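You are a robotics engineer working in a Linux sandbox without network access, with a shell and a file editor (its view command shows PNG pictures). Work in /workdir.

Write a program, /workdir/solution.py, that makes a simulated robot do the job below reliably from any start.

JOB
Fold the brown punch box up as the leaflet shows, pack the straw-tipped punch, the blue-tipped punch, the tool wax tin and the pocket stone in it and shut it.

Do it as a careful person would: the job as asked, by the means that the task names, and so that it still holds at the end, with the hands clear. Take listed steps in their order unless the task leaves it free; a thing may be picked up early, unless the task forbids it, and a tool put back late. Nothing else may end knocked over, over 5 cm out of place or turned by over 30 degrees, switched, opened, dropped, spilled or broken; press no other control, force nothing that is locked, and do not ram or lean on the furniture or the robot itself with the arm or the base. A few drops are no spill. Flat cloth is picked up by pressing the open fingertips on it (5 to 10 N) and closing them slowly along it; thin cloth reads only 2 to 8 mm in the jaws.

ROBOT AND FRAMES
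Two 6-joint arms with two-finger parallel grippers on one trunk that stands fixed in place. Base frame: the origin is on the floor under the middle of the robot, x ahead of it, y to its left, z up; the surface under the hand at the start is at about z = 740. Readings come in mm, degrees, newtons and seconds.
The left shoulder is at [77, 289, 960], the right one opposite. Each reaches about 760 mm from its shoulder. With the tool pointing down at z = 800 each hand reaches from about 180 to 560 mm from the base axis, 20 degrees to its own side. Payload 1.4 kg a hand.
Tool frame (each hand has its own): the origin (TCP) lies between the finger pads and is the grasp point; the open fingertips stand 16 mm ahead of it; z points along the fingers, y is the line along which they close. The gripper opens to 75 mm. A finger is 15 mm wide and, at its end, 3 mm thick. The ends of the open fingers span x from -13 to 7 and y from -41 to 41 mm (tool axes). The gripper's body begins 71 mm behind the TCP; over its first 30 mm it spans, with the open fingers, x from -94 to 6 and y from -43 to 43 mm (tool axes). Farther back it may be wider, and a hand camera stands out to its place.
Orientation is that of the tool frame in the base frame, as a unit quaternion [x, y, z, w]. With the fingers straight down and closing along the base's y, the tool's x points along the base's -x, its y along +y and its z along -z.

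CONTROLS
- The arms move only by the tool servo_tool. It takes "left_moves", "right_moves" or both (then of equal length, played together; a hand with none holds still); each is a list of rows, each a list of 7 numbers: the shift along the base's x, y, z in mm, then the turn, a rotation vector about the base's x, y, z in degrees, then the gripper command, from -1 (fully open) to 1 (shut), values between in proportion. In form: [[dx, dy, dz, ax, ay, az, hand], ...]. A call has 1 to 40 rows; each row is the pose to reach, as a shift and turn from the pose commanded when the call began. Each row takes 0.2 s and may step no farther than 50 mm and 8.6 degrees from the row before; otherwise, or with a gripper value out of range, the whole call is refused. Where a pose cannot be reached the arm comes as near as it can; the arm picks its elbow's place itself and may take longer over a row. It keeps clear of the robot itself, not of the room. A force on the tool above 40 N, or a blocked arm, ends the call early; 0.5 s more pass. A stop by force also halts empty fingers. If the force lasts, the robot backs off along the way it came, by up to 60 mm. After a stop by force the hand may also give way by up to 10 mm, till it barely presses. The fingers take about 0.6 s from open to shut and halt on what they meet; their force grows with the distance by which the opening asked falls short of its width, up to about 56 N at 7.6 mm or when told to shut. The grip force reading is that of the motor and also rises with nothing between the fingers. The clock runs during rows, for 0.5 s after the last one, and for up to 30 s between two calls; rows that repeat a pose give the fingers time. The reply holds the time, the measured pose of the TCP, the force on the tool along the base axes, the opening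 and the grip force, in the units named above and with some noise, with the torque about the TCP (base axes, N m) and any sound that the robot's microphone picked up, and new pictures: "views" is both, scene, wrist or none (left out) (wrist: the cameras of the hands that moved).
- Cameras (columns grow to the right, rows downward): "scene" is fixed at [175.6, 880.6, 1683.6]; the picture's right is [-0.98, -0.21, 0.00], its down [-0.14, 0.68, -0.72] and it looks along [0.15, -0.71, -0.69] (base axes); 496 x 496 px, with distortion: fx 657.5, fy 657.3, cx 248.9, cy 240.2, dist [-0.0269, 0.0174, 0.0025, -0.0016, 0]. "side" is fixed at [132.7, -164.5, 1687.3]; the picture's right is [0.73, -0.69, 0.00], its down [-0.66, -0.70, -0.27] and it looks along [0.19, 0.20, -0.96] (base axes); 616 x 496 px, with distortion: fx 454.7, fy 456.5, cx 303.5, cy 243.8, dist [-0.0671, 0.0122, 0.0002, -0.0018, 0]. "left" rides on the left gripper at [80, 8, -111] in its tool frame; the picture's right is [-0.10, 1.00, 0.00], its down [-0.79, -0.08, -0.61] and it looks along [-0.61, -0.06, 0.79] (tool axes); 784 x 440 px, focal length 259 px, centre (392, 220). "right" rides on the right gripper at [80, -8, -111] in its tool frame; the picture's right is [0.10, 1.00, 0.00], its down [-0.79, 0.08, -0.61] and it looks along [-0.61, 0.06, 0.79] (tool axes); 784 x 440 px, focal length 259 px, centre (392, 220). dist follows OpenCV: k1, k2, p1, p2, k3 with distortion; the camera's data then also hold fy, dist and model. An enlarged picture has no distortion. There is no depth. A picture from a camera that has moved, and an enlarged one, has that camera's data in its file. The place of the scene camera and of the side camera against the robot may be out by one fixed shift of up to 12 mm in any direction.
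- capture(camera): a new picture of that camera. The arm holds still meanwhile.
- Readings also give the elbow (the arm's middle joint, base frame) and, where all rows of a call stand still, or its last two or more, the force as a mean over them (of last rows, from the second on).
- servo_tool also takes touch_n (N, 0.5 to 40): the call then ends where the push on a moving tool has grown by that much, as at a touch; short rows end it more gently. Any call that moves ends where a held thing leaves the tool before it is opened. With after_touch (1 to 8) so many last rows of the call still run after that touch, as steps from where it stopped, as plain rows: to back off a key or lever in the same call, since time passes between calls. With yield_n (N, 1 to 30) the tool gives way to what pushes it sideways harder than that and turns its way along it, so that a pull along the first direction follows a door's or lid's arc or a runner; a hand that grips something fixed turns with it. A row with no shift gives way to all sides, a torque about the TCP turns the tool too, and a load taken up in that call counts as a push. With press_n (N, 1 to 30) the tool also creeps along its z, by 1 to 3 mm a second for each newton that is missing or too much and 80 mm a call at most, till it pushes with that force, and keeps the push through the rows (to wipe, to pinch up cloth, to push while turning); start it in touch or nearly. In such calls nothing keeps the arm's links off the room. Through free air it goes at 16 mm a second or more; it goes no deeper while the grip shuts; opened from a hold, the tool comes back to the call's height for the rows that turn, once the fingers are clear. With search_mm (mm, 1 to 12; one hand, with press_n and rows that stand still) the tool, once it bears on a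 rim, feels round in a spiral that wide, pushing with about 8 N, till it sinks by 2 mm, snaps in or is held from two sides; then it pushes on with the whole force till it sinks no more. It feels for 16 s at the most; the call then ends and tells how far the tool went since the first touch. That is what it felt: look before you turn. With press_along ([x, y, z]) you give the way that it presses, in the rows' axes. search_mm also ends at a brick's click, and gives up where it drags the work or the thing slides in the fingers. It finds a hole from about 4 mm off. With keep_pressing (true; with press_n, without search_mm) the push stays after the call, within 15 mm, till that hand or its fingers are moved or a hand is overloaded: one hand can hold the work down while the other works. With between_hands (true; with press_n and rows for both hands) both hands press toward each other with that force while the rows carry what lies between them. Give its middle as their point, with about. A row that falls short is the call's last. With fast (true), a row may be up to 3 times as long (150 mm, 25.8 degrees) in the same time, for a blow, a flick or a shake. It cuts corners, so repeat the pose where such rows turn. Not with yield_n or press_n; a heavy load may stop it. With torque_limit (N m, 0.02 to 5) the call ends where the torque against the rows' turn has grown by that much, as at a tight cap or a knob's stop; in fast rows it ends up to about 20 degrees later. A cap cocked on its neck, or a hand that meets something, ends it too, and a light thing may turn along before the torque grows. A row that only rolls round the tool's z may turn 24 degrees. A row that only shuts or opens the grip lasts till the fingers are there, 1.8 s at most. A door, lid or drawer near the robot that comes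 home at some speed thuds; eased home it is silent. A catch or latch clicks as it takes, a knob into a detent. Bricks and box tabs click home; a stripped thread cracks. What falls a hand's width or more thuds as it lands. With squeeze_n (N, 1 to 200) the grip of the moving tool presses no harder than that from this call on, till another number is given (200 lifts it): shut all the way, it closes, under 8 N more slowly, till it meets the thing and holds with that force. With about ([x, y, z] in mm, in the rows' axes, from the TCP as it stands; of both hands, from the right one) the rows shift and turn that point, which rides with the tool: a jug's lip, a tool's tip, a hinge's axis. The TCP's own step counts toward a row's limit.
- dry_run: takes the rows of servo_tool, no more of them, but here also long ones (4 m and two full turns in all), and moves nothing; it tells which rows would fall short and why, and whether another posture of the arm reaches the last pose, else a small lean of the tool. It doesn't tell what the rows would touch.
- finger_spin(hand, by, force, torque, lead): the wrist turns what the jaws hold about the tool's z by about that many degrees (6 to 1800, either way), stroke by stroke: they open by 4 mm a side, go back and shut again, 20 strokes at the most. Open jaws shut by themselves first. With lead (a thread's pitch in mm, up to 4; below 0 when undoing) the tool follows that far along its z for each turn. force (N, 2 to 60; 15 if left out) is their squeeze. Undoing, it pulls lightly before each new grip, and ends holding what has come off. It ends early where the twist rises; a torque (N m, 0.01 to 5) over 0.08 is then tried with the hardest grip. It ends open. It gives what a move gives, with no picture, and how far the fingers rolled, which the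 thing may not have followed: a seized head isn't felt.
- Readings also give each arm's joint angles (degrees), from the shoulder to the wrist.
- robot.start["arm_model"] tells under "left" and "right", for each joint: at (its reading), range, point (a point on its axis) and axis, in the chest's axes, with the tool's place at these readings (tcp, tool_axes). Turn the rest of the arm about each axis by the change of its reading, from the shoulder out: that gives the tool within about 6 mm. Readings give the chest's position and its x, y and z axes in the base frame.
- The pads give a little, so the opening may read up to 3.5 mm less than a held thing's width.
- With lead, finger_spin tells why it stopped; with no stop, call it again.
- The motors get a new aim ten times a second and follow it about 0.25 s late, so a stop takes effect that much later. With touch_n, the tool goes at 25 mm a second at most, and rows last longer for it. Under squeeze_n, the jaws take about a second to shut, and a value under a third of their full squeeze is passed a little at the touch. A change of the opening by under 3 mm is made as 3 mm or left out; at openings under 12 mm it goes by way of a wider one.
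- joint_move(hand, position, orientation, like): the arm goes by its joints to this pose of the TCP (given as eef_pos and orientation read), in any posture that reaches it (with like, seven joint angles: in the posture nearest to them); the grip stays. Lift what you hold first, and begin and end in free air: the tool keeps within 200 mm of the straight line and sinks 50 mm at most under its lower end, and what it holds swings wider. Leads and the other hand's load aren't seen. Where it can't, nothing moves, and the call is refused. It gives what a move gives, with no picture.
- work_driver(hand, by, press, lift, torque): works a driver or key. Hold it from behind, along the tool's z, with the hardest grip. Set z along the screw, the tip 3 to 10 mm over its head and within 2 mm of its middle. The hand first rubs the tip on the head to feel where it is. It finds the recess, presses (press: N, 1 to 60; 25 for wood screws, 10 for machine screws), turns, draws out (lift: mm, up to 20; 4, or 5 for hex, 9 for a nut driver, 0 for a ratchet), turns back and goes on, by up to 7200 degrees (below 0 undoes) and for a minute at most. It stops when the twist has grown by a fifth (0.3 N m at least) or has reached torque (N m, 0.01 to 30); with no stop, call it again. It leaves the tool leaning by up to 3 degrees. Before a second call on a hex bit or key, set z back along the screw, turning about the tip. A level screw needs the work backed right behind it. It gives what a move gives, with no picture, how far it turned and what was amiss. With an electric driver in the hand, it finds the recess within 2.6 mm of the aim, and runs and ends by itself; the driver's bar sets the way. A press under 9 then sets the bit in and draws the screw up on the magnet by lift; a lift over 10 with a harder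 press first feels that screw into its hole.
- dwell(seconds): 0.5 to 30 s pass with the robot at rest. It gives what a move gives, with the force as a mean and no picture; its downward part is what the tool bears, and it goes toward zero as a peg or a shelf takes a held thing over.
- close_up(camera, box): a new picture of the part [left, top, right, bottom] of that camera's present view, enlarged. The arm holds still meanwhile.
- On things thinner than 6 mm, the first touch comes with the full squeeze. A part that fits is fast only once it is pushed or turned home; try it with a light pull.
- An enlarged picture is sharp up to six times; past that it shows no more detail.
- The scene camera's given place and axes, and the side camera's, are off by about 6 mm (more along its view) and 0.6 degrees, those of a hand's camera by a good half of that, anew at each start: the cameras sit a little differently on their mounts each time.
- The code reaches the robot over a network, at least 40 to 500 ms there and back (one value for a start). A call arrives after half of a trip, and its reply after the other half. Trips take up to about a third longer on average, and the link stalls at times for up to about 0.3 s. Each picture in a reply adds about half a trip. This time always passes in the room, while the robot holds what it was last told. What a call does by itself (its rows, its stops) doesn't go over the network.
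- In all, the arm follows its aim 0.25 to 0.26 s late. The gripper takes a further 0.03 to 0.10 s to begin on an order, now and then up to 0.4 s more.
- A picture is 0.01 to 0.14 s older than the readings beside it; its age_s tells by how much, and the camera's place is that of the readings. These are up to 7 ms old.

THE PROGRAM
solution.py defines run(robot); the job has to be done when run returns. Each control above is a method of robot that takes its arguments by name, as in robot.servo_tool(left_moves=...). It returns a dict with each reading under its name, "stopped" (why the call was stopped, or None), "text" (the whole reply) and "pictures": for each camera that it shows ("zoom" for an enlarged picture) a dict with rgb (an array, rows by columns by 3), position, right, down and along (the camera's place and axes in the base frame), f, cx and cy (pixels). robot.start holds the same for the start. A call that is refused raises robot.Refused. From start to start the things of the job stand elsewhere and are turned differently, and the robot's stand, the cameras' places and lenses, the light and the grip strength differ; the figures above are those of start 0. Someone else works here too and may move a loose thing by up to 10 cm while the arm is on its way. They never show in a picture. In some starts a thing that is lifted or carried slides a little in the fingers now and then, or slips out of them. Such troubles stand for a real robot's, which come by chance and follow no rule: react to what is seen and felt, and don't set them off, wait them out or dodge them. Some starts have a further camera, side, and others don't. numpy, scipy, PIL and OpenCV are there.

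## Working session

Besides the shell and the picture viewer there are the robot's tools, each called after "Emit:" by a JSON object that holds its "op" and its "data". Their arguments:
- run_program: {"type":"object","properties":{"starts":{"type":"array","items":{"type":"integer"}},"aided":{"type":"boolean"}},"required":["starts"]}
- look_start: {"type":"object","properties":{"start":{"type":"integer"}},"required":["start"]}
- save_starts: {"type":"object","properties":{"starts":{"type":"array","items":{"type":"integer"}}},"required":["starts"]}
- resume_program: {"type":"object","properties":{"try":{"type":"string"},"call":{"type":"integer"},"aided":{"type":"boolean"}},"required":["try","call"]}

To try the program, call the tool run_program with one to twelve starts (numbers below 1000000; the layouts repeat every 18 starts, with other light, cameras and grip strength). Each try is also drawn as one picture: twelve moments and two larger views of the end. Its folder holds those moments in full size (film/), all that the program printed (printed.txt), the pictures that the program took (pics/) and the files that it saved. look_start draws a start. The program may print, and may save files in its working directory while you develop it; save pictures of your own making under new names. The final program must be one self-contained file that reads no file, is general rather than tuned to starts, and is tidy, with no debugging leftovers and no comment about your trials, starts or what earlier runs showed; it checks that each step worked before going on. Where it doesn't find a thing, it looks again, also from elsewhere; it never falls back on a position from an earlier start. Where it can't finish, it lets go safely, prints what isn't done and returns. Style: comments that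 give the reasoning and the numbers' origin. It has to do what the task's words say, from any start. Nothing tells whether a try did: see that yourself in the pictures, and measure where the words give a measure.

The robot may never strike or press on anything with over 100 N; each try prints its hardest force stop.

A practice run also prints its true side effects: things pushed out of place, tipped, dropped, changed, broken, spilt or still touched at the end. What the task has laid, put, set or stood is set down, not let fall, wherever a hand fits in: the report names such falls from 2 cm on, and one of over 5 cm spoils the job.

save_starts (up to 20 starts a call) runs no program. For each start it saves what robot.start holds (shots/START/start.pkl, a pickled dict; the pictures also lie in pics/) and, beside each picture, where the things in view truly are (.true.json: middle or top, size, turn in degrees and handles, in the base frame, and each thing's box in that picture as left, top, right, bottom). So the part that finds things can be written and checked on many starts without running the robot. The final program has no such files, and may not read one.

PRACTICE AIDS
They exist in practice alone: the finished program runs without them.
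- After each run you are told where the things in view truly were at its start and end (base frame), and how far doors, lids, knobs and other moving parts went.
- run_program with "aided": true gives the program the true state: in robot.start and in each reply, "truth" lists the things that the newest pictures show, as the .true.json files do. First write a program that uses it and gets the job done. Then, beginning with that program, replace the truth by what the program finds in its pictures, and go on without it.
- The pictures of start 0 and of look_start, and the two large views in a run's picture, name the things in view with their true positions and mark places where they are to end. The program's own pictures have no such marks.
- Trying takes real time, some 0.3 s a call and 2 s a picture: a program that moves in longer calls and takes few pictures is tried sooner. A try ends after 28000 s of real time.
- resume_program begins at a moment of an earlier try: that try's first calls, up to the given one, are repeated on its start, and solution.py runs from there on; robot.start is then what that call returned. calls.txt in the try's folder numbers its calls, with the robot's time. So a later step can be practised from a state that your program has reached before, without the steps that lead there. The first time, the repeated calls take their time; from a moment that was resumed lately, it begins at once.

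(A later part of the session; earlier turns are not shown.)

```bash
cd /workdir; cat src/a_geom.py src/b_box.py src/d_rig.py
```

```text
import re
from functools import partial
from itertools import product

import cv2
import numpy as np
from scipy.linalg import block_diag
from scipy.spatial.transform import Rotation

# ----------------------------------------------------------------------------------------------
# Geometry. Lengths are in mm, angles in degrees, forces in N. Positions are in the base frame,
# except that heights count from the table top.
# ----------------------------------------------------------------------------------------------
X, Y, UP = np.eye(3)
ZERO = np.zeros(3)
TABLE_TOP = 740.0 * UP
HANDS = ("left", "right")
OTHER = {"left": "right", "right": "left"}
OWN_SIDE = {"left": Y, "right": -Y}


class Trouble(Exception):
    """A step did not go as planned; the caller frees the hands, looks and tries again."""


def vec(x, y, z=0.0):
    return np.array([x, y, z], float)


def unit(v):
    return v / np.maximum(np.linalg.norm(v, axis=-1, keepdims=True), 1e-9)


def wrap(angle, period=360):
    return (angle + period / 2) % period - period / 2


def heading(v):
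    return np.degrees(np.arctan2(v[1], v[0]))


def arc(start, angle, toward=UP):
    """The direction that lies `angle` from `start` on the way to the perpendicular `toward`."""
    return start * np.cos(np.radians(angle)) + toward * np.sin(np.radians(angle))


def bearing(angle):
    return arc(X, angle, Y)


def at_height(p, z):
    return vec(p[0], p[1], z)


def crossing(v):
    """The matrix that takes the cross product of v with what it is applied to."""
    return np.array([[0, -v[2], v[1]], [v[2], 0, -v[0]], [-v[1], v[0], 0]])


def turn(v):
    """Rotation matrix of a rotation vector given in degrees."""
    angle = np.sqrt(v @ v)
    if angle < 1e-9:
        return np.eye(3)
    k = crossing(v) / angle
    return np.eye(3) + np.sin(np.radians(angle)) * k + (1 - np.cos(np.radians(angle))) * k @ k


def turn_of(R):
    return Rotation.from_matrix(R).as_rotvec(degrees=True)


def attitude(yaw=0.0, lean=0.0, toward=Y):
    """Tool axes with the fingers down, turned by `yaw`, and the wrist leaning `toward` a level
    direction. At yaw 0 the jaws close along y and the camera is on the robot's side."""
    return turn(np.cross(UP, toward) * lean) @ turn(UP * yaw) @ np.diag([-1.0, 1.0, -1.0])


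def facing(out, lean=0.0):
    """The attitude whose jaws close along `out`, with the wrist leaning that way."""
    return attitude(wrap(heading(out) - 90, 180), lean, out)


from a_geom import *
# ----------------------------------------------------------------------------------------------
# The box. Flat coordinates (u, v) start in the middle of the base, u toward the lid and v to the
# left; w is the distance from the card's middle plane toward the inside. The outlines were
# measured in enlarged pictures of the flat blank.
# ----------------------------------------------------------------------------------------------
CARD = 3.0
WALL = 48.0


def mirrored(points):
    return [(u, -v) for u, v in points]


def both_halves(points):
    return points + mirrored(points[::-1])


def blank_panels():
    """name: (parent, a point of the crease, direction from the crease into the panel, outline).
    Each outline begins and ends on the panel's own crease."""
    panels = {
        "base": (None, (0, 0), (1, 0), both_halves([(-64, 76.5), (64.3, 76.5)])),
        "front wall": ("base", (-64, 0), (-1, 0), both_halves([(-64, 76.4), (-69, 77.6), (-109.1, 77.6)])),
        "wall top": ("front wall", (-109.1, 0), (-1, 0), both_halves([(-109.1, 73.5), (-115.8, 73.5)])),
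        "inner wall": ("wall top", (-115.8, 0), (-1, 0), both_halves(
            [(-115.8, 73.5), (-157, 70.4), (-157, 59.4), (-160, 57.7), (-160, 26.4), (-157, 24.7)])),
        "back wall": ("base", (64.3, 0), (1, 0), both_halves([(64.3, 76.3), (109.4, 76.3)])),
        "lid": ("back wall", (109.4, 0), (1, 0), both_halves([(109.4, 72.3), (227.9, 72.3)])),
        "flap": ("lid", (227.9, 0), (1, 0), both_halves([(227.9, 67), (264, 55.5)])),
    }
    side = [(-60.5, 76.5), (-60.5, 120.9), (61, 120.9), (61, 76.5)]
    front_ear = [(-60.5, 79.4), (-117.8, 79.4), (-117.8, 109), (-98, 119.2), (-60.5, 119.2)]
    back_ear = [(61, 79.4), (113.6, 79.4), (113.6, 109.3), (94.5, 119.2), (61, 119.2)]
    wing = [(116, 72.3), (117.5, 79), (122.5, 86.5), (131, 94), (143, 101.5), (156.5, 108.4),
            (207, 108.4), (220.5, 72.3)]
    for name, sign, flip in (("left", 1, list), ("right", -1, mirrored)):
        panels[name + " side"] = ("base", (0, sign * 76.5), (0, sign), flip(side))
        panels[name + " front ear"] = (name + " side", (-60.5, sign * 99), (-1, 0), flip(front_ear))
        panels[name + " back ear"] = (name + " side", (61, sign * 99), (1, 0), flip(back_ear))
        panels[name + " wing"] = ("lid", (170, sign * 71.8), (0, sign), flip(wing))
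    return panels


PANELS = blank_panels()
NAMES = list(PANELS)
SLOTS = [[(-58.7, a), (-54, a), (-54, b), (-58.7, b)] for a, b in ((23.5, 60.2), (-60.2, -23.5))]
# The creases that are fixed once the tabs sit in their slots.
LOCKED = {"front wall": 89.5, "wall top": 84, "inner wall": 95, "left side": 90, "right side": 90,
          "left front ear": 90, "right front ear": 90}


def lineage(name):
    return [] if name is None else [name] + lineage(PANELS[name][0])


# CARRIES[i, j]: panel i moves when the crease of panel j is bent.
CARRIES = np.array([[other in lineage(name) for other in NAMES] for name in NAMES])
RASTER_ORIGIN = np.array([170.0, 130.0])


def panel_raster():
    """The panel's number at each point of the flat blank (2 px a mm), and -1 off the card."""
    raster = np.full((520, 880), -1, np.int16)
    for k, name in enumerate(NAMES):
        corners = (np.array(PANELS[name][3]) + RASTER_ORIGIN) * 2
        cv2.fillPoly(raster, [np.round(corners).astype(np.int32)], k)
    return raster


RASTER = panel_raster()


def panel_under(uv):
    px = np.clip(np.round((uv + RASTER_ORIGIN) * 2), 0, [879, 519]).astype(int)
    return RASTER[px[..., 1], px[..., 0]]


def edge_points(spacing=3.5):
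    """Points along every panel's edges: panel, place, outward direction, and whether the edge is
    a cut, which shows the dark flutes, or a crease."""
    rows = []
    outlines = [(k, PANELS[name][3], 1) for k, name in enumerate(NAMES)] + [(0, slot, -1) for slot in SLOTS]
    for k, outline, sign in outlines:
        corners = np.array(outline, float)
        sign *= np.sign(cv2.contourArea(corners.astype(np.float32), oriented=True))
        for a, b in zip(corners, np.roll(corners, -1, 0)):
            length = np.linalg.norm(b - a)
            if length < 7:
                continue
            along = (b - a) / length
            out = sign * np.array([along[1], -along[0]])
            for s in np.linspace(3, length - 3, max(1, int(length / spacing) - 1)):
                p = a + along * s
                rows.append((k, *p, 0, *out, 0, panel_under(p + out) in (-1, k)))
    rows = np.array(rows, float)
    return rows[:, 0].astype(int), rows[:, 1:4], rows[:, 4:7], rows[:, 7] > 0


EDGE_PANEL, EDGE_PLACE, EDGE_OUT, EDGE_CUT = edge_points()


class Box:
    """Where the box lies and how far each crease is bent (0 is flat, 90 is folded)."""

    def __init__(self, centre=ZERO, yaw=0.0, angles=None):
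        self.centre = at_height(centre, CARD / 2)
        self.yaw = yaw
        self.angles = dict(angles or dict.fromkeys(NAMES, 0.0))

    def bent(self, angles):
        return Box(self.centre, self.yaw, {**self.angles, **angles})

    def frame(self, name):
        parent, crease, into, _ = PANELS[name]
        if parent is None:
            return turn(UP * self.yaw), self.centre
        R, t = self.frame(parent)
        bend = turn(vec(into[1], -into[0]) * self.angles[name])
        return R @ bend, t + R @ (vec(*crease) - bend @ vec(*crease))

    def frames(self):
        R, t = zip(*map(self.frame, NAMES))
        return np.array(R), np.array(t)

    def point(self, name, u, v, w=0.0):
        R, t = self.frame(name)
        return R @ vec(u, v, w) + t

    def spot(self, u, v, z=0.0):
        """The point at height z over (u, v) of the base's plane."""
        return at_height(self.point("base", u, v), z)

    def outlines(self):
        return [np.array([vec(*corner) for corner in PANELS[name][3]]) @ R.T + t for name, R, t in zip(NAMES, *self.frames())]

    def placed(self, x, y, yaw):
        return Box(vec(x, y), yaw, self.angles)

    def inward(self, name):
        """The direction in which a push folds this panel further."""
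        return self.frame(name)[0][:, 2]

    def crease(self, name):
        """The middle of a panel's crease, and the way the panel would point if it were flat."""
        parent, crease, into, _ = PANELS[name]
        R, t = self.frame(parent)
        return R @ vec(*crease) + t, R @ vec(*into)

    @property
    def place(self):
        return np.r_[self.centre[:2], self.yaw]

    @property
    def rear(self):
        return bearing(self.yaw)


from c_view import *
# ----------------------------------------------------------------------------------------------
# The arms. Their joints are soft springs, so a wanted force is asked for by aiming past the
# contact, and the lag that friction causes is added to each joint's aim in advance.
# ----------------------------------------------------------------------------------------------
TIP = vec(0.5, 0, 16)                                    # the fingertips' middle, tool frame
JOINTS = [0, 1, 3, 4, 5, 6]                              # the third of the seven listed is rigid
STIFFNESS = np.array([80, 80, 80, 10, 10, 10.0])         # N m a radian, from pressing on the table
FRICTION = np.array([0.13, 0.31, 0.2, 0.32, 0.23, 0.2])  # degrees of lag, from moves in free air
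GIVE = np.array([0.05, 0.05, 0.1, 0.55, 0.35, 0.5])      # degrees a N m, unseen by the readings
FULL_OPENING = 75.0
# What the calibration finds for each arm: six joint offsets, the shoulder's shift and tilt, and
# the hand camera's shift and turn. The trunk bows forward by a degree under the arms.
USUAL_ERRORS = np.r_[np.zeros(9), 0, -1, 0, np.zeros(6)]
ERROR_SPREAD = np.r_[0.8, 0.8, 0.8, 2.5, 2.5, 2.5, 6, 4, 3, 0.4, 0.5, 0.4, 3, 3, 3, 0.35, 0.35, 0.35]


class Aim:
    """A waypoint: fingertip, tool axes, opening and the force to exert. None keeps a value."""

    def __init__(self, tip=None, axes=None, opening=None, force=None):
        self.tip, self.axes, self.opening, self.force = tip, axes, opening, force

    def after(self, earlier):
        return Aim(*(old if new is None else new for new, old in zip(vars(self).values(), vars(earlier).values())))


class Chain:
    """An arm's joint axes and its tool at the joint angles `zero`."""

    def __init__(self, zero, points, axes, tcp, tool):
        self.zero, self.points, self.axes, self.tcp, self.tool = zero, points, axes, tcp, tool

    def moved(self, shift, tilt):
        R, shoulder = turn(tilt), self.points[0]
        return Chain(self.zero, (self.points - shoulder) @ R.T + shoulder + shift, self.axes @ R.T,
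                     R @ (self.tcp - shoulder) + shoulder + shift, R @ self.tool)

    def at(self, q):
        """TCP, tool axes, Jacobian (mm and radians a radian) and joint places at these angles."""
        R, t, axes, points = np.eye(3), ZERO, [], []
        for axis, point, angle in zip(self.axes, self.points, q - self.zero):
            axes.append(R @ axis)
            points.append(R @ point + t)
            step = turn(axis * angle)
            t, R = t + R @ (point - step @ point), R @ step
        tcp, axes, points = R @ self.tcp + t, np.array(axes), np.array(points)
        return tcp, R @ self.tool, np.vstack([np.cross(axes, tcp - points).T, axes.T]), points

    def solve(self, tcp, R, q):
        """Joint angles near q for this pose, and whether they reach it."""
        weights = np.repeat([1.0, 200.0], 3)
        for _ in range(15):
            here, axes, J, _ = self.at(q)
            miss = np.r_[tcp - here, np.radians(turn_of(R @ axes.T))] * weights
            if abs(miss).max() < 0.05:
                break
            J = J * weights[:, None]
            step = np.linalg.solve(J.T @ J + 30 * np.eye(6), J.T @ miss)
            q = q + np.degrees(step) * min(1, 0.5 / abs(step).max())
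            q[2] = max(q[2], 12)  # the elbow must not flip over
        return q, np.linalg.norm(miss) < 1

    def weight_torques(self, q):
        """N m at each joint from the arm's own weight, with rough masses for its links."""
        tcp, R, J, p = self.at(q)
        centres = np.array([p[0], (p[1] + p[2]) / 2, (p[2] + p[3]) / 2, p[4], p[5], tcp + R @ vec(-42, 0, -95)])
        moments = ((centres - p[:, None]) * np.triu([0, 1.5, 1.0, 0.5, 0.4, 0.6])[..., None]).sum(1)
        return (np.cross(moments, -9.81e-3 * UP) * J[3:].T).sum(1)


class Arm:
    """`told` is the arm as the robot reckons it, `real` as the calibration finds it."""

    def __init__(self, hand, start):
        model = start["arm_model"][hand]
        chest = np.array(start["chest position"]) - TABLE_TOP
        self.hand = hand
        self.limits = np.array(model["range"])[JOINTS].T
        self.told = Chain(np.array(model["at"])[JOINTS], np.array(model["point"])[JOINTS] + chest,
                          unit(np.array(model["axis"])[JOINTS]), np.array(model["tcp"]) + chest,
                          Rotation.from_matrix(np.array(model["tool_axes"]).T).as_matrix())
        self.sliding = np.zeros(6)
        self.correct(USUAL_ERRORS)
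        self.read(start)
        self.asked = self.opening
        camera = View(start["pictures"][hand])
        tcp, R = self.told.at(self.joints)[:2]
        self.mount = R.T @ (camera.place - tcp), R.T @ camera.axes
        self.anchor()

    def correct(self, errors):
        self.errors = errors
        self.real = self.told.moved(errors[6:9], errors[9:12])

    def misreading(self, q):
        """True minus read joint angles in free air."""
        return self.errors[:6] + GIVE * self.told.weight_torques(q)

    def read(self, reply):
        R = Rotation.from_quat(reply[self.hand + "_orientation"]).as_matrix()
        seed = np.array(reply[self.hand + "_joint angles"])[JOINTS]
        self.joints = self.told.solve(np.array(reply[self.hand + "_eef_pos"]) - TABLE_TOP, R, seed)[0]
        self.opening = reply[self.hand + "_opening"]

    @property
    def load(self):
        """N m that the joints exert on whatever holds the hand back from its aim."""
        return STIFFNESS * np.radians(self.commanded - FRICTION * self.sliding - self.joints)

    @property
    def force(self):
        """The force that the fingertips exert. The wrist's joints have the least friction and tell the most."""
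        _, R, J, _ = self.real.at(self.true_joints)
        doubt = STIFFNESS * np.radians(FRICTION)
        levers = (J[:3].T + np.cross(J[3:].T, R @ TIP)) / 1000
        return np.linalg.lstsq(levers / doubt[:, None], self.load / doubt, rcond=None)[0]

    @property
    def true_joints(self):
        return self.joints + self.misreading(self.joints) - GIVE * self.load

    @property
    def pose(self):
        tcp, R = self.real.at(self.true_joints)[:2]
        return tcp + R @ TIP, R

    @property
    def tip(self):
        return self.pose[0]

    def camera(self, q):
        """The hand camera's true place and axes at these true joint angles."""
        tcp, R = self.real.at(q)[:2]
        return tcp + R @ (self.mount[0] + self.errors[12:15]), R @ turn(self.errors[15:]) @ self.mount[1]

    def anchor(self):
        """Counts further moves from where the arm now rests, which cancels sag and drift."""
        self.commanded = self.joints + FRICTION * self.sliding
        self.planned = self.true_joints
        self.aim = Aim(*self.pose, self.asked, ZERO)

    def azimuth(self, p):
        """The heading of p from the arm's upright first axis. The wrist rolls 118 to each side of it."""
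        return heading(p - self.real.points[0])

    def rough_posture(self, tip, yaw):
        """A half stretched arm, turned toward the tip, with the hand pointing down at this yaw."""
        azimuth = self.azimuth(tip)
        return np.array([azimuth * self.told.axes[0, 2], 50, 90, 50, 90, wrap(yaw - azimuth) * np.sign(self.told.axes[5, 2])])

    def posture(self, tip, R, seed):
        """True joint angles for a fingertip pose, or None. Where the arm is too short or its
        wrist near its stop, the hand leans toward the shoulder as little as will do. The roll may
        fall a few degrees short."""
        for _ in range(30):
            q, reached = self.real.solve(tip - R @ TIP, R, seed)
            read = q - self.misreading(q)
            reached &= read[2] > 28
            if reached and read[3] < 84.5:
                beyond = read - np.clip(read, self.limits[0] + 3, self.limits[1] - 3)
                return None if beyond[:5].any() or abs(beyond[5]) > 8 else q - beyond
            lean = max(0.3, (read[3] - 84.3) * 0.4) if reached else 3
            R = turn(np.cross(bearing(self.azimuth(tip)), UP) * lean) @ R
        return None

    def command(self, q, force):
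        """The joint angles to ask for so that the arm comes to q and pushes with this force."""
        _, R, J, _ = self.real.at(q)
        torques = J.T @ np.r_[force, np.cross(R @ TIP, force)] / 1000
        return q - self.misreading(q) + np.degrees(torques / STIFFNESS) + GIVE * torques


class Rig:
    """Both arms and the cameras."""

    def __init__(self, robot):
        self.robot = robot
        self.arms = {hand: Arm(hand, robot.start) for hand in HANDS}
        self.table_colours = {name: View(p).table for name, p in robot.start["pictures"].items()}
        self.fixed_cameras = [name for name in self.table_colours if name not in HANDS]
        self.clicks = 0

    def call(self, control, **arguments):
        try:
            reply = getattr(self.robot, control)(**arguments)
        except self.robot.Refused as refusal:
            raise Trouble(f"{control} was refused: {refusal}") from None
        if "left_eef_pos" in reply:
            for arm in self.arms.values():
                arm.read(reply)
        self.clicks += sum(line.count("click") for line in reply["text"].splitlines() if line.startswith("heard"))
        return reply

    def relative_rows(self, hand, commands):
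        """The robot's rows for these joint commands and openings."""
        arm = self.arms[hand]
        origin, axes = arm.told.at(arm.commanded)[:2]
        return [np.r_[tcp - origin, turn_of(R @ axes.T), np.clip(1 - 2 * command[6] / FULL_OPENING, -1, 1)].tolist()
                for command in commands for tcp, R in [arm.told.at(command[:6])[:2]]]

    def split(self, steps):
        """A row may step 50 mm and 8.6 degrees, so longer steps are cut up."""
        before, rows = {hand: np.r_[self.arms[hand].commanded, self.arms[hand].asked] for hand in steps[0]}, []
        for step in steps:
            poses = [(self.arms[hand].told.at(before[hand][:6]), self.arms[hand].told.at(step[hand][:6])) for hand in step]
            size = max(max(np.linalg.norm(b[0] - a[0]) / 45, np.linalg.norm(turn_of(b[1] @ a[1].T)) / 8) for a, b in poses)
            rows += [{hand: before[hand] + (step[hand] - before[hand]) * s for hand in step}
                     for s in np.linspace(0, 1, int(size) + 2)[1:]]
            before = step
        return rows

    def send(self, steps, **options):
        """Plays steps, each of which gives joint commands and an opening for the moving hands."""
        while steps:
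            steps = self.split(steps)
            part = steps[:40]
            moves = {hand + "_moves": self.relative_rows(hand, [step[hand] for step in part]) for hand in part[0]}
            reply = self.call("servo_tool", **moves, **options)
            for hand, command in part[-1].items():
                self.arms[hand].commanded, self.arms[hand].asked = command[:6], command[6]
            slip = re.search(r"row (\d+).*left the tool", reply["stopped"] or "")
            shortfall = max(map(float, re.findall(r"short by ([\d.]+) mm", reply["text"])), default=0)
            # After any stop the robot counts from where both hands have got to.
            if slip:
                # Card that shifts between the fingers passes for a slip, so the move goes on.
                held = {hand: np.r_[arm.commanded, arm.asked] for hand, arm in self.arms.items()}
                steps = [{**held, **step} for step in steps[int(slip[1]):] or steps[-1:]]
                for arm in self.arms.values():
                    arm.commanded = arm.joints
            elif reply["stopped"] or shortfall > 15:
                for arm in self.arms.values():
                    arm.sliding = np.zeros(6)
                    arm.anchor()
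                raise Trouble(reply["stopped"] or "a pose was out of reach")
            else:
                steps = steps[40:]

    def plan(self, paths, pace):
        """Rows of (joint command, opening) for each hand, and the state that they end in."""
        rows = {hand: [] for hand in paths}
        state = {hand: (self.arms[hand].aim, self.arms[hand].planned, self.arms[hand].sliding) for hand in paths}
        for i in range(max(map(len, paths.values()))):
            legs = {hand: (state[hand][0], path[min(i, len(path) - 1)].after(state[hand][0]))
                    for hand, path in paths.items()}
            count = int(np.ceil(max(max(np.linalg.norm(b.tip - a.tip) / pace,
                                        np.linalg.norm(turn_of(b.axes @ a.axes.T)) / 7,
                                        np.linalg.norm(b.force - a.force) / 2.5,
                                        abs(b.opening - a.opening) / 25, 1) for a, b in legs.values())))
            for hand, (a, b) in legs.items():
                arm, (_, q, sliding) = self.arms[hand], state[hand]
                for s in np.arange(1, count + 1) / count:
                    R = turn(turn_of(b.axes @ a.axes.T) * s) @ a.axes
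                    previous, q = q, arm.posture(a.tip + (b.tip - a.tip) * s, R, q)
                    if q is None:
                        raise Trouble(f"the {hand} hand cannot reach {b.tip.round()}")
                    sliding = np.clip(sliding + (q - previous) / 0.15, -1, 1)
                    command = arm.command(q, a.force + (b.force - a.force) * s) + FRICTION * sliding
                    rows[hand].append(np.r_[command, a.opening + (b.opening - a.opening) * s])
                state[hand] = b, q, sliding
        return rows, state

    def move(self, paths, pace=30, hold=1):
        """Moves the hands together through their waypoints, at `pace` mm a row."""
        rows, state = self.plan(paths, pace)
        steps = [dict(zip(rows, commands)) for commands in zip(*rows.values())]
        self.send(steps + steps[-1:] * hold)
        for hand in paths:
            self.arms[hand].aim, self.arms[hand].planned, self.arms[hand].sliding = state[hand]

    def go(self, hand, *path, **options):
        self.move({hand: path}, **options)

    def travel(self, goals, height):
        """Takes the hands to their goals by way of `height`, and settles them there."""
        paths = {}
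        for hand, goal in goals.items():
            arm = self.arms[hand]
            here, goal = arm.aim, goal.after(arm.aim)
            up, above = (at_height(aim.tip, max(aim.tip[2], height)) for aim in (here, goal))
            if np.linalg.norm((goal.tip - here.tip)[:2]) < 20 and np.linalg.norm(turn_of(goal.axes @ here.axes.T)) < 20:
                up = above = (here.tip + goal.tip) / 2
            middle, roll = (up + above) / 2, turn_of(goal.axes @ here.axes.T)
            # The short way round can lead through the wrist's stop; the way by its middle cannot.
            halfway = turn(roll / 2) @ here.axes if np.linalg.norm(roll) < 110 else attitude(arm.azimuth(middle))
            paths[hand] = [Aim(up, force=ZERO), Aim(middle, halfway), Aim(above, goal.axes, goal.opening), goal]
        self.move(paths, pace=35)
        self.settle(*goals)

    def settle(self, *hands):
        """In free air: closes the gap between where the fingertips are and where they should be."""
        wanted = {hand: self.arms[hand].aim for hand in hands}
        for attempt in range(3):
            for hand in hands:
                self.arms[hand].anchor()
            if attempt == 2 or all(np.linalg.norm(wanted[h].tip - self.arms[h].tip) < 1.5 for h in hands):
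                break
            self.move({hand: [wanted[hand]] for hand in hands})

    def jaws(self, hand, opening, squeeze=200, rows=4):
        """Works the fingers alone: on card, closing them during a move can pass for a slip."""
        arm = self.arms[hand]
        arm.asked = arm.aim.opening = opening
        self.send([{hand: np.r_[arm.commanded, opening]}] * rows, squeeze_n=squeeze)
        return arm.opening

    def view(self, camera, picture=None):
        picture = picture or self.call("capture", camera=camera)["pictures"][camera]
        view = View(picture, self.table_colours[camera])
        if camera in HANDS:
            view.place, view.axes = self.arms[camera].camera(self.arms[camera].true_joints)
        return view
```

```bash
cd /workdir; cat src/h_carry.py src/j_job.py; cat dev/wrap.py dev/snap.sh dev/build.py
```

```text
from g_bench import *
# ----------------------------------------------------------------------------------------------
# Carrying the things, and dragging the flat blank.
# ----------------------------------------------------------------------------------------------
# Corners of the hand camera, the gripper's rail and its motor, in the tool frame.
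HAND_CORNERS = np.array([(x, y, z) for x, width, z in ((100, 25, -105), (100, 25, -135), (6, 43, -71), (-99, 43, -56),
                                                       (-75, 30, -170), (-15, 30, -170)) for y in (-width, width)])
CHEST_FRONT = 182          # the robot's chest overhangs the table up to x = 170
GRIP_HEIGHT = 3            # fingertips over the surface when they hold a thing
TABLE_GRID = np.dstack([*np.mgrid[150:720:5, -520:460:5], np.zeros((114, 196))])
# Where the hands come down flat beside the box (x from, to; y from, to): at both sides, and at
# the front and the lid.
HAND_LANES = [(305, 445, -280, 280), (360, 497, -370, 315)]
# Pairs of opposite points (u, v) on the flat blank's cut edges: at its sides, and at its ends.
CLAMPS = np.array([((u, 120), (u, -120)) for u in (0, -40, 40, -75, 75)] + [((264, v), (-159, v)) for v in (0, -20, 20, -40, 40)])


def cells(points):
    return np.round((points[..., :2] - TABLE_GRID[0, 0, :2]) / 5).astype(np.int32)


def widened(mask, margin):
    return cv2.dilate(mask.astype(np.uint8), disc(round(margin / 5))) > 0


def covered(outlines, margin):
    """The cells of the table grid within `margin` of these outlines."""
    mask = np.zeros(TABLE_GRID.shape[:2], np.uint8)
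    for outline in outlines:
        cv2.fillPoly(mask, [cells(outline)[:, ::-1].copy()], 1)
    return widened(mask, margin)


def touches(mask, points):
    row, column = np.moveaxis(np.clip(cells(points), 0, np.array(mask.shape) - 1), -1, 0)
    return mask[row, column].any(-1)


class Carrier(Bench):
    def sight(self, thing, views, floor=0.0):
        """Updates the thing's place from the view that shows it best, if any does."""
        merit, centre, yaw = max((spot_thing(view, thing, floor) for view in views), key=lambda found: found[0])
        if merit > 0:
            thing.centre, thing.yaw = centre, yaw
        return merit > 0

    def find(self, thing):
        for views in self.outlooks():
            if self.sight(thing, views) or self.sight(thing, [self.rig.view(name) for name in self.rig.fixed_cameras]):
                return
        raise Unfinished(f"the {thing.name} cannot be found")

    def survey(self, views):
        """Places the things, and notes where the pictures show something else than table."""
        for thing in self.things:
            if not self.sight(thing, views):
                self.find(thing)
        wood = [lookup(colour_map(view, "wood"), view.project(TABLE_GRID), np.nan) for view in views]
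        bare = np.nansum(wood, 0) > np.maximum(1.5, 0.3 * np.isfinite(wood).sum(0))
        self.off_table = ~(bare | covered([thing.footprint() for thing in self.things], 20))

    def drag_route(self):
        """Places of the blank on its way to FOR_SIDES, at most 75 degrees apart. A lid that points
        at the robot is swung round by the left, where it has to go later anyway."""
        start = np.r_[self.box.centre[:2], wrap(self.box.yaw - 75) + 75]
        stops = [start] + [stop for stop in ((410, -50, 117), (352, -50, 57)) if stop[2] < start[2] - 15] + [FOR_SIDES]
        legs = [np.linspace(a, b, int(abs(b[2] - a[2]) / 75) + 2)[1:] for a, b in zip(stops, stops[1:])]
        return np.vstack([start, *legs])

    def in_use(self):
        """The cells that the box or a low hand will pass over."""
        route = np.vstack([self.drag_route(), TRAY_ROUTE])
        outlines = [outline for a, b in zip(route, route[1:]) for place in np.linspace(a, b, 6)
                    for outline in Box().placed(*place).outlines()]
        outlines += [Box().placed(*place).outlines()[0] for place in (FOR_BACK, *FOR_WING.values(), FOR_FLAP, FOR_PACKING)]
        lanes = [np.array([(x0, y0), (x0, y1), (x1, y1), (x1, y0)]) for x0, x1, y0, y1 in HAND_LANES]
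        return covered(outlines, 15) | covered(lanes, 0)

    def parking_places(self, thing, hand):
        """Free places (centre, yaw) out of the way, near by and within easy reach."""
        taken = widened(self.in_use(), 5) | covered([other.footprint() for other in self.things if other is not thing], 25)
        places = []
        for margin, yaw in product((20, 10), (0,) if thing.round else (0, 90)):
            barred = taken | widened(self.off_table, margin)
            centres = TABLE_GRID[(TABLE_GRID[..., 0] > 270) & (TABLE_GRID @ OWN_SIDE[hand] > 100) & ~barred]
            centres = centres[~touches(barred, centres[:, None] + thing.outline() @ turn(UP * yaw).T)]
            if len(centres):
                stretch = np.linalg.norm((centres - self.arms[hand].real.points[0])[:, :2], axis=1)
                cost = np.linalg.norm(centres - thing.centre, axis=1) + 3 * np.maximum(0, abs(stretch - 375) - 95) - 15 * margin
                places.append((cost.min(), centres[cost.argmin()], None if thing.round else yaw))
        return [place[1:] for place in sorted(places, key=lambda place: place[0])]

    def strain(self, hand, tip, axes):
        """By how many degrees the arm has to lean the hand off `axes` to get there; infinite where
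        it cannot, or where the hand would meet the chest."""
        arm = self.arms[hand]
        seed = arm.rough_posture(tip, heading(axes[:, 1]) - 90)
        q = arm.posture(tip, axes, seed) if abs(seed[5]) < 108 else None
        if q is None:
            return np.inf
        tcp, R = arm.real.at(q)[:2]
        corners = tcp + HAND_CORNERS @ R.T
        if corners[:, 0].min() < CHEST_FRONT or corners[:, 2].min() < 22:
            return np.inf
        return np.linalg.norm(turn_of(R @ axes.T))

    def choose_grasp(self, thing, hand, places):
        """The hand's axes at the thing and at the place to put it, and that place. The hand may
        pitch about its closing line; leaning any other way sets one finger down before the other."""
        others = covered([other.footprint() for other in self.things if other is not thing and not other.packed], 0)
        best, tip = (np.inf,), at_height(thing.centre, GRIP_HEIGHT)
        for yaw in range(0, 360, 30) if thing.round else (thing.yaw, thing.yaw + 180):
            fingers = tip + np.array([(x, y * (thing.width / 2 + 14), 0) for x in (-8, 15) for y in (-1, 1)]) @ turn(UP * yaw).T
            for lean, toward in [(pitch, bearing(yaw)) for pitch in (0, -12, 12, -24, 24, -35)] + [(15, X), (28, X)]:
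                axes = attitude(yaw, lean, toward)
                cost = 0.3 * abs(lean) + 2 * np.degrees(abs(axes[2, 1])) + 30 * touches(others, fingers)
                cost += 2 * self.strain(hand, tip, axes) if cost < best[0] else np.inf
                for rank, (centre, lie) in enumerate(places):
                    for end_yaw in (yaw,) if lie is None else (lie, lie + 180):
                        end = turn(UP * (end_yaw - yaw)) @ axes
                        if cost < best[0]:
                            total = cost + 3 * rank + 0.03 * abs(wrap(end_yaw - yaw)) + self.strain(hand, centre + GRIP_HEIGHT * UP, end)
                            best = min(best, (total, axes, end, centre), key=lambda option: option[0])
        if best[0] == np.inf:
            raise Trouble(f"the {hand} hand has no way to take the {thing.name}")
        return best[1:]

    def pick(self, thing, hand, places):
        """Grips the thing, and returns the hand's axes for putting it down, and where. It looks
        twice on the way down, and begins again if the thing has been moved."""
        def stays():
            centre, yaw = thing.centre, thing.yaw
            if not self.sight(thing, [self.rig.view(hand)]):
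                raise Trouble(f"the {thing.name} is not where it was")
            return np.linalg.norm(thing.centre - centre) < 15 and abs(wrap(thing.yaw - yaw, 180)) < 10

        for _ in range(4):
            axes, end, place = self.choose_grasp(thing, hand, places)
            self.over(hand, at_height(thing.centre, 70), axes, FULL_OPENING)
            yaw = thing.yaw
            if stays():
                centre, axes = thing.centre, turn(UP * wrap(thing.yaw - yaw, 180)) @ axes
                self.rig.go(hand, Aim(at_height(centre, 28), axes, thing.width + 24), pace=20)
                self.rig.settle(hand)
                if stays():
                    self.rig.go(hand, Aim(at_height((centre + thing.centre) / 2, GRIP_HEIGHT)), pace=12)
                    self.held.add(hand)
                    self.rig.jaws(hand, 0, 30, rows=6)
                    return end, place
        raise Trouble(f"the {thing.name} does not stay where it is seen")

    def holds(self, thing, hand):
        """The pads give, so a held thing reads about 1.5 mm thinner than it is."""
        return abs(self.arms[hand].opening - thing.width + 1.5) < 5

    def set_down(self, thing, hand, place):
        self.rig.go(hand, Aim(place + 12 * UP), pace=15)
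        self.rig.go(hand, Aim(place + (GRIP_HEIGHT - 1) * UP), pace=6, hold=2)
        self.let_go(hand, thing.width + 9)
        thing.centre = place + thing.height / 2 * UP

    def carry(self, thing, hand, places, via=(), wall=0):
        """Carries the thing by way of the points `via`, and from the last one on over a `wall`.
        It goes as low as what it crosses allows, so that one that slips hardly falls."""
        def bring(*path, pace=25):
            self.rig.go(hand, *path, pace=pace)
            if not self.holds(thing, hand):
                raise Trouble(f"the {thing.name} is not between the fingers")
            thing.centre = at_height(arm.tip, thing.height / 2)

        arm = self.arms[hand]
        axes, place = self.pick(thing, hand, places)
        stops, first_axes = np.array([thing.centre, *(via or [place])]), arm.aim.axes
        swept = covered([stops[i:i + 2] for i in range(len(stops) - 1)], thing.length / 2 + 10)
        stops[:, 2] = 52 if (swept & self.off_table).any() else 30
        path, height = [Aim(stop) for stop in stops[:-1]], max(stops[0, 2], wall + 16)
        if np.linalg.norm(turn_of(axes @ first_axes.T)) > 110:
            middle = stops[-2:].mean(0)
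            path.append(Aim(middle, attitude(arm.azimuth(middle))))
        try:
            bring(Aim(stops[0]), pace=15)
            bring(*path, Aim(stops[-1], axes))
            bring(Aim(at_height(stops[-1], height)), Aim(at_height(place, height)))
            self.rig.settle(hand)
            if wall:
                self.glance(hand)
        except Trouble:
            if self.holds(thing, hand):
                self.rig.travel({hand: Aim(stops[0], first_axes)}, height)
                self.set_down(thing, hand, at_height(stops[0], 0))
            raise
        thing.yaw += heading(axes[:, 1]) - heading(first_axes[:, 1])
        self.set_down(thing, hand, place)

    def clear_bench(self):
        """Sets aside whatever lies where the box or a hand has to go."""
        parked = []
        for _ in range(4 * len(self.things)):
            used = self.in_use()
            in_the_way = [thing for thing in self.things if thing not in parked and touches(used, thing.footprint())]
            if not in_the_way:
                return
            # The farthest first, since it may lie where a nearer one is to go.
            thing = max(in_the_way, key=lambda t: t.centre[0])
            hand = "left" if thing.centre[1] > 0 else "right"
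            try:
                self.stand_by(OTHER[hand])
                self.carry(thing, hand, self.parking_places(thing, hand))
                place = thing.centre
                if not self.sight(thing, [self.rig.view(hand)]):
                    self.find(thing)
                parked += [thing] * int(np.linalg.norm(thing.centre - place) < 15)
            except Trouble as trouble:
                print(f"clearing the bench: {trouble}; trying again")
                self.free_hands()
                self.find(thing)
        raise Unfinished("clearing the bench")

    def clamp_aims(self, clamp, leg, place, gap=3, z=0, press=3.5, squeeze=4):
        """Each fingertip `gap` outside its edge of the blank, when that is at `place` on this leg."""
        box, halfway, aims = self.box.placed(*place), self.box.placed(*np.mean(leg, 0)), {}
        for hand, point, across in zip(HANDS, clamp, clamp - clamp[::-1]):
            out = bearing(box.yaw + heading(across))
            yaw, azimuth = self.along_panel(hand, halfway.spot(*point), halfway.yaw + heading(across) - 90)
            yaw = np.clip(yaw + box.yaw - halfway.yaw, azimuth - 90, azimuth + 90)
            aims[hand] = Aim(box.spot(*point, z) + gap * out, attitude(yaw), 0, -press * UP - squeeze * out)
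        return aims

    def choose_clamp(self):
        """The edges to hold, and how far along the route they will do. Upright hands work best
        from x = 290 to 510, and with the left one well to the left."""
        start, goal = self.drag_route()[:2]
        options = []
        for clamp, share in product([*CLAMPS, *CLAMPS[:, ::-1]], (1, 0.6, 0.3)):
            leg, faults = (start, start + (goal - start) * share), [50 * (1 - share)]
            for aims in (self.clamp_aims(clamp, leg, place) for place in leg):
                faults += [100 - (aims["left"].tip - aims["right"].tip)[1], *(abs(aim.tip[0] - 400) - 110 for aim in aims.values())]
                faults += [2 * self.strain(hand, aim.tip, aim.axes) for hand, aim in aims.items()]
            options.append((np.linalg.norm(np.maximum(faults, 0)), clamp, leg[1]))
        return min(options, key=lambda option: option[0])[1:]

    def drag(self):
        """Two fingertips on the table clamp the flat blank by opposite edges and slide it one leg
        of its way. Pressing on top would not do: card grips the table about as well as a finger."""
        def through(*stages):
            aims = [self.clamp_aims(clamp, (start, goal), *stage) for stage in stages]
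            self.rig.move({hand: [both[hand] for both in aims] for hand in HANDS}, pace=9, hold=2)

        clamp, goal = self.choose_clamp()
        start = self.drag_route()[0]
        self.rig.travel(self.clamp_aims(clamp, (start, goal), start, 11, 45, 0, 0), self.clearance)
        self.glance("right")
        start, asked = self.drag_route()[0], goal
        through((start, 11, 10, 0, 0), (start, 11, 0, 0, 0), (start, 11, 0, 3.5, 0))
        through((start, 3, 0, 3.5, 0), (start, 3, 0, 3.5, 2), *[(place,) for place in np.linspace(start, goal, 6)])
        # The table's friction holds the fingertips back, so they aim past the goal by what is missing.
        for _ in range(4):
            left, right = (arm.tip for arm in self.arms.values())
            yaw = heading(left - right) - heading(clamp[0] - clamp[1])
            self.box = Box((left + right) / 2 - turn(UP * yaw) @ vec(*clamp.mean(0)), yaw)
            if self.is_at(goal, 0.5):
                break
            asked = asked + 0.7 * wrap(goal - self.box.place)
            through((asked,))
        self.rig.move({hand: [Aim(arm.tip + 2 * UP, force=ZERO), Aim(arm.tip + 30 * UP)] for hand, arm in self.arms.items()}, pace=10)
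from i_fold import *
# ----------------------------------------------------------------------------------------------
# Packing and shutting.
# ----------------------------------------------------------------------------------------------
class Job(Folder):
    def in_box(self, thing):
        u, v, _ = ((thing.footprint() - self.box.centre) @ turn(UP * self.box.yaw)).T
        return -62 < u.min() and u.max() < 68 and abs(v).max() < 80

    def pack_thing(self, thing, attempt):
        self.move_box(FOR_PACKING)
        if attempt:
            self.find(thing)
        if self.in_box(thing):
            thing.packed = True
            return
        u, v, _ = (thing.centre - self.box.centre) @ turn(UP * self.box.yaw)
        hand = "left" if v > 0 else "right"
        self.stand_by(OTHER[hand])
        # Round the raised lid, and up only just before the wall.
        middle, via = self.box.spot(0, 0), [self.box.spot(60, np.sign(v) * 210)] * int(u > 60)
        outside = at_height([thing.centre, *via][-1], 0) - middle
        via.append(middle + unit(outside) * min(165, np.linalg.norm(outside)))
        self.carry(thing, hand, [(self.box.spot(*thing.berth, CARD), self.box.yaw + 90)], via, WALL)
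        thing.packed = self.sight(thing, [self.rig.view(hand)], CARD) and self.in_box(thing)

    def pack(self):
        for thing in self.things:
            self.persist(f"packing the {thing.name}", partial(self.pack_thing, thing), lambda: thing.packed, 6)

    def shut_lid(self, attempt):
        """The left finger brings the lid over; the right one bends the flap back until its edge
        clears the front wall, and the lid goes down with flap and wings inside."""
        self.move_box(FOR_FRONT)
        rig, box, rear = self.rig, self.box, self.box.rear

        def on_lid(wall, lid, u, lean, force, forward=0, gap=3.5):
            bent = box.bent({"back wall": wall, "lid": lid})
            return Aim(bent.point("lid", u, 0, -gap), facing(rear, lean), 0, force * bent.inward("lid") - forward * rear)

        def on_flap(lid, flap, force, gap=3.5):
            bent = box.bent({"back wall": 90, "lid": lid, "flap": flap})
            return Aim(bent.point("flap", 257, 0, -gap), facing(-rear, np.interp(flap, [56, 104], [40, 55])), 0,
                       force * bent.inward("flap"))

        wall, lid, flap = (self.angle(name) for name in ("back wall", "lid", "flap"))
        self.over("right", box.spot(-72, 0, 12), facing(-rear, 55))
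        self.over("left", on_lid(wall, lid, 235, 62, 0, gap=75).tip + 30 * rear, facing(rear, 62))
        rig.go("left", on_lid(wall, lid, 215, 62, 0, gap=25), pace=15)
        self.expect("back wall", 88, 20, 95)
        self.expect("lid", 90, 0, 100)
        self.expect("flap", 85, 30, 100)
        rig.go("left", on_lid(wall, lid, 215, 62, 0), on_lid(60, 13, 205, 58, 1.2), on_lid(80, 25, 190, 52, 1.8),
               on_lid(88, 40, 180, 48, 2.5), on_lid(90, 52, 175, 42, 3), on_lid(90, 62, 175, 38, 3.3), pace=8, hold=3)
        ready = on_flap(59, flap, 0, gap=20)
        rig.go("right", Aim(box.spot(-110, 0, 60)), Aim(ready.tip - 30 * rear, ready.axes), ready, pace=15)
        rig.settle("right")
        rig.go("right", on_flap(59, flap, 1), pace=5)
        for flap, lid, push, press in ((70, 61, 3, 3), (85, 62, 4, 3), (100, 63, 5, 3), (115, 64, 5.5, 3),
                                       (116, 70, 5.5, 3.5), (112, 77, 5.5, 4), (105, 80, 5, 5)):
            # The left finger takes up the right one's push, which would open the back wall.
            tuck = on_flap(lid, flap, push)
            rig.move({"right": [tuck], "left": [on_lid(90, lid, 175, 38, press, max(0, tuck.force @ rear - 2))]}, pace=5)
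        rig.move({"right": [Aim(box.spot(-54, 0, 49), force=2 * rear)], "left": [on_lid(90, 85, 175, 38, 7, 1)]}, pace=5, hold=2)
        tip = self.arms["right"].tip
        rig.move({"right": [Aim(tip - 3 * rear, force=ZERO), Aim(tip - 30 * rear + 12 * UP)],
                  "left": [on_lid(90, 80, 175, 38, 6, 2)]}, pace=6, hold=2)
        rig.go("left", on_lid(90, 90, 175, 35, 5, 2), pace=5, hold=3)
        rig.go("left", Aim(force=ZERO), Aim(self.arms["left"].aim.tip + 60 * UP + 30 * rear), pace=8)

    def is_shut(self):
        return self.angle("back wall") > 80 and self.angle("back wall") + self.angle("lid") > 168

    def do(self):
        self.survey(self.calibrate())
        self.clear_bench()
        self.look()
        self.fold()
        self.pack()
        self.persist("shutting the lid", self.shut_lid, self.is_shut)


def run(robot):
    job = Job(robot)
    try:
        job.do()
        print("The box is folded, packed and shut.")
    except (Unfinished, Trouble) as failure:
        job.free_hands()
        print(f"Not done: {failure}.")
"""Development harness: logs against the truth, saves views, and pickles the job for resuming."""
import sys,os,pickle,glob,time,traceback; sys.path[:0]=[os.path.dirname(os.path.abspath(__file__))] if os.path.exists(os.path.dirname(os.path.abspath(__file__))+'/j_job.py') else ['/workdir/src']
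import j_job,g_bench,d_rig,h_carry
from j_job import *
np.set_printoptions(suppress=True,linewidth=200,precision=1)
ALIAS={'lid flap':'flap','left lid wing':'left wing','right lid wing':'right wing'}
class D: truth=Box(); things={}; n=0; log=[]; cheat=True; aided=False; seen=set(); tilt=0; job=None; verbose=True; fresh=set(); trace=False; forces=False; prev=None
def short(n): return ''.join(w[0] for w in n.split())
def read(r):
    if r.get('truth'): D.fresh=set()
    for t in r.get('truth') or []:
        D.aided=True; n=t['name'].replace('brown punch box','').strip(); n=ALIAS.get(n,n)
        if n=='': D.truth=Box(np.array(t['centre'],float),wrap(t['yaw']+90),D.truth.angles); D.tilt=t['tilt']; D.fresh.add('base')
        elif n in NAMES: D.truth.angles[n]=t['now']; D.fresh.add(n)
        elif 'centre' in t: D.things[n]=t
def desc(b): return ' '.join(f'{short(n)}={a:.0f}' for n,a in b.angles.items() if abs(a)>.6)
_call=Rig.call
class Spy:
    def __init__(s,r): s.r=r; s.start=r.start; s.Refused=r.Refused
    def __getattr__(s,name):
        def f(**k):
            r=getattr(s.r,name)(**k); D.n+=1; read(r); D.last=r
            if 'left_eef_pos' in r: D.servo=r
            ex=[l for l in r['text'].split('\n') if l and not l.startswith(('left_','right_','chest','time','stop')) and 'joints allow' not in l and 'picture' not in l and '.png' not in l and l!='taken' and 'times;' not in l]
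            if ex or r.get('stopped'): print('  !!',D.n,name,str(ex)[:260],r.get('stopped'))
            if D.forces and name=='servo_tool':
                fr=sys._getframe(1)
                while fr.f_code.co_filename.endswith('d_rig.py'): fr=fr.f_back
                print('    f',D.n,fr.f_code.co_name,fr.f_lineno,len(k.get('right_moves') or k.get('left_moves')),np.array(r['left_wrist_force']),np.array(r['right_wrist_force']),'o',r['right_opening'],'g',r['right_gripper_force'],np.array(r['right_eef_pos']),(r['stopped'] or '')[:20])
            if D.trace and name=='servo_tool':
                read(s.r.capture(camera=D.trace if isinstance(D.trace,str) else 'side')); D.n+=1
                fr=sys._getframe(1); 
                while fr.f_code.co_filename.endswith('d_rig.py'): fr=fr.f_back
                now=dict(D.truth.angles); pl=D.truth.place; pv=D.prev or ({k:0 for k in now},pl*0); ch=' '.join(f'{short(k)}={a:.0f}' for k,a in now.items() if abs(a-pv[0][k])>1.5)
                if ch or abs(wrap(pl-pv[1])).max()>1.5: print('    ~',D.n,fr.f_code.co_name,fr.f_lineno,pl if abs(wrap(pl-pv[1])).max()>1.5 else '',ch); D.prev=(now,pl)
            return r
        return f
def key(r): return np.array([r['time_s'],r['left_eef_pos'][0],r['right_eef_pos'][0]])
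def mark(job,tag):
    job.rig.call('dwell',seconds=.5); rb=job.rig.robot; job.rig.robot=None
    pickle.dump((job,D.truth,D.things,D.n),open('/workdir/dev/state2/%.1f_%.1f_%.1f.pkl'%tuple(key(D.last)),'wb')); job.rig.robot=rb; print('MARK',tag,'call',D.n,'t',D.last['time_s'])
def begin(robot):
    robot=Spy(robot)
    if robot.start['time_s']>0:
        f=min(glob.glob('/workdir/dev/state2/*.pkl'),key=lambda f:abs(np.array(os.path.basename(f)[:-4].split('_'),float)-key(robot.start)).sum())
        job,D.truth,D.things,D.n=pickle.load(open(f,'rb')); job.rig.robot=robot; D.aided='truth' in robot.start
        job.rig.fixed_cameras=[n for n in job.rig.table_colours if n not in HANDS]
        for a in job.arms.values(): a.asked=getattr(a,'asked',a.aim.opening)
        if abs(np.array(os.path.basename(f)[:-4].split('_'),float)-key(robot.start)).sum()>.5:
            print('NO EXACT STATE',f)
            for a in job.arms.values(): a.read(robot.start); a.sliding*=0; a.anchor()
            job.rig.call('capture',camera='scene'); job.rig.call('capture',camera='right'); job.box=Box(D.truth.centre-job.off,D.truth.yaw,D.truth.angles); job.unsure={}
    else: job=Job(robot); read(robot.start)
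    D.job=job; return job
def tips(job,tag=''):
    print('   ',D.n,tag,' | '.join(f"{h[0]} {a.tip} lag {a.aim.tip-a.tip} o {a.opening}" for h,a in job.arms.items()))
def T(job,tag='',h='right'):
    job.rig.call('capture',camera=h); print('    T',D.n,tag,D.truth.place,desc(D.truth))
def zoom(job,cam='side',half=130,P=None):
    if not hasattr(job,'cams'): return
    v=job.cams[cam]; P=job.box.centre+20*UP if P is None else P; c=v.project(P); h=half*v.focal[0]/np.linalg.norm(P-v.place); H,W=v.shape; hx=h*W/H; c=np.clip(c,[hx,h],[W-hx,H-h])
    job.rig.call('close_up',camera=cam,box=[int(c[0]-hx),int(c[1]-h),int(c[0]+hx),int(c[1]+h)]); print('    Z',D.n,desc(D.truth))
_measure=Bench.measure
def measure(self,views,reach=0):
    before,unsure=self.box,dict(self.unsure); raw=[(v.rgb,v.place.copy(),v.axes.copy(),v.table) for v in views]; t0=time.process_time()
    ok=_measure(self,views,reach); n,sh=agreement(views,self.box); who=sys._getframe(2).f_code.co_name+'/'+sys._getframe(1).f_code.co_name
    s=f'  {D.n} {who} {"ok" if ok else "FAIL"} n{n} {sh:.2f}'+(' R' if reach else '')
    if D.aided:
        tr=D.truth; err={k:self.box.angles[k]-tr.angles[k] for k in NAMES[1:]}; d=wrap(self.box.place-tr.place)
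        s+=f' d{d} '+' '.join(f'{short(k)}={tr.angles[k]:.0f}{err[k]:+.0f}' for k in err if k in unsure or abs(err[k])>4)
        with open('views.pkl','ab') as f: pickle.dump((D.n,raw,before,unsure,Box(tr.centre,tr.yaw,tr.angles),who),f)
        if D.cheat and (not ok or abs(d).max()>15): self.box=Box(tr.centre-getattr(self,'off',ZERO),tr.yaw,tr.angles); self.unsure={}; ok=True; s+=' CHEAT POSE'
        elif D.cheat:
            bad={k:tr.angles[k] for k in err if abs(err[k])>8}
            if bad: self.box=self.box.bent(bad); s+=' CHEAT'
    else:
        s+=f' {self.box.place} '+' '.join(f'{short(k)}={self.box.angles[k]:.0f}' for k in unsure)
        with open('views.pkl','ab') as f: pickle.dump((D.n,raw,before,unsure,self.box,who),f)
    print(s); return ok
Bench.measure=measure
_persist=Bench.persist
def persist(self,what,act,done,tries=4):
    def act2(attempt): mark(self,f'{what} #{attempt}'); act(attempt)
    return _persist(self,what,act2,done,tries)
Bench.persist=persist
_cal=Bench.calibrate
def calibrate(self):
    self.cams={}
    for n,p in self.rig.robot.start['pictures'].items():
        v=View(p); v.shape=v.rgb.shape[:2]; v.rgb=v.red=v.warm=v.light=v.shade=v.clear=None; self.cams[n]=v
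    V=_cal(self); print('CAL',len(V),self.box.place,wrap(self.box.place-D.truth.place),*(a.errors[:6] for a in self.arms.values()))
    self.off=D.truth.centre-self.box.centre; return V
Bench.calibrate=calibrate
_carry=Carrier.carry
def carry(self,thing,hand,places,*a):
    t=D.things.get(thing.name); print('  carry',D.n,thing.name,hand,thing.centre,f'{thing.yaw:.0f}',t and (t['centre'],t['yaw']),'->',places[:1]); return _carry(self,thing,hand,places,*a)
Carrier.carry=carry
_sight=Carrier.sight
def sight(self,thing,views,floor=0.0):
    with open('sights.pkl','ab') as f: pickle.dump((D.n,[(v.rgb,v.place.copy(),v.axes.copy(),v.table) for v in views[:3]],thing.name,floor,D.things.get(thing.name)),f)
    sc=max(spot_thing(v,thing,floor)[0] for v in views[:3]); ok=_sight(self,thing,views,floor); t=D.things.get(thing.name)
    if len(views)<4: print('  sight',D.n,sys._getframe(1).f_code.co_name,thing.name[:6],ok,f'{sc:.2f}',(thing.centre+self.off+TABLE_TOP-t['centre'])[:2] if t and ok else thing.centre)
    return ok
Carrier.sight=sight
def main(robot,fn):
    out=sys.stdout; sys.stdout=open('log.txt','w',buffering=1); t0=time.time()
    job=begin(robot)
    try: fn(job); res='FINISHED'
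    except Exception as e: res='FAILED '+repr(e)[:100]; traceback.print_exc(file=sys.stdout)
    print(res); print('END',D.n,D.truth.place,desc(D.truth),'cpu',round(time.process_time()),'real',round(time.time()-t0))
    sys.stdout.close(); sys.stdout=out; print(res,D.n)

def F(job,tag='',h='right'):
    job.rig.call('capture',camera=h); a=D.truth.angles; arm=job.arms[h]; loc=(arm.tip+job.off*[1,1,0]-D.truth.centre*[1,1,0])@turn(UP*D.truth.yaw)
    print(f"    F {D.n} {tag}: fw {a['front wall']:.1f} wt {a['wall top']:.1f} iw {a['inner wall']:.1f} sum {a['wall top']+a['inner wall']:.1f} box",D.truth.place,'tilt',D.tilt,'tip',loc,'o',arm.opening,'gf',D.servo[h+'_gripper_force'],'F',np.array(D.servo[h+'_wrist_force']),'clicks',job.rig.clicks)
#!/bin/bash
# freezes src + harness, and writes a stub that runs the whole job; $1 = extra python line
d=/workdir/dev/snaps/$(date +%H%M%S); mkdir -p $d; cp /workdir/src/*.py /workdir/dev/wrap.py $d
cat > /workdir/solution.py <<F
import sys; sys.path[:0]=['$d']
from wrap import *
$1
def run(robot): main(robot, ${2:-lambda job: job.do()})
F
import glob,re,sys
parts=[]
for f in sorted(glob.glob('/workdir/src/[a-j]_*.py')):
    s=re.sub(r'^from [a-j]_\w+ import \*\n','',open(f).read(),flags=re.M)
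    parts.append(s.strip('\n'))
out=sys.argv[1] if len(sys.argv)>1 else '/workdir/solution.py'
open(out,'w').write('\n\n\n'.join(parts)+'\n'); print(out,sum(p.count('\n')+3 for p in parts),'lines')
```

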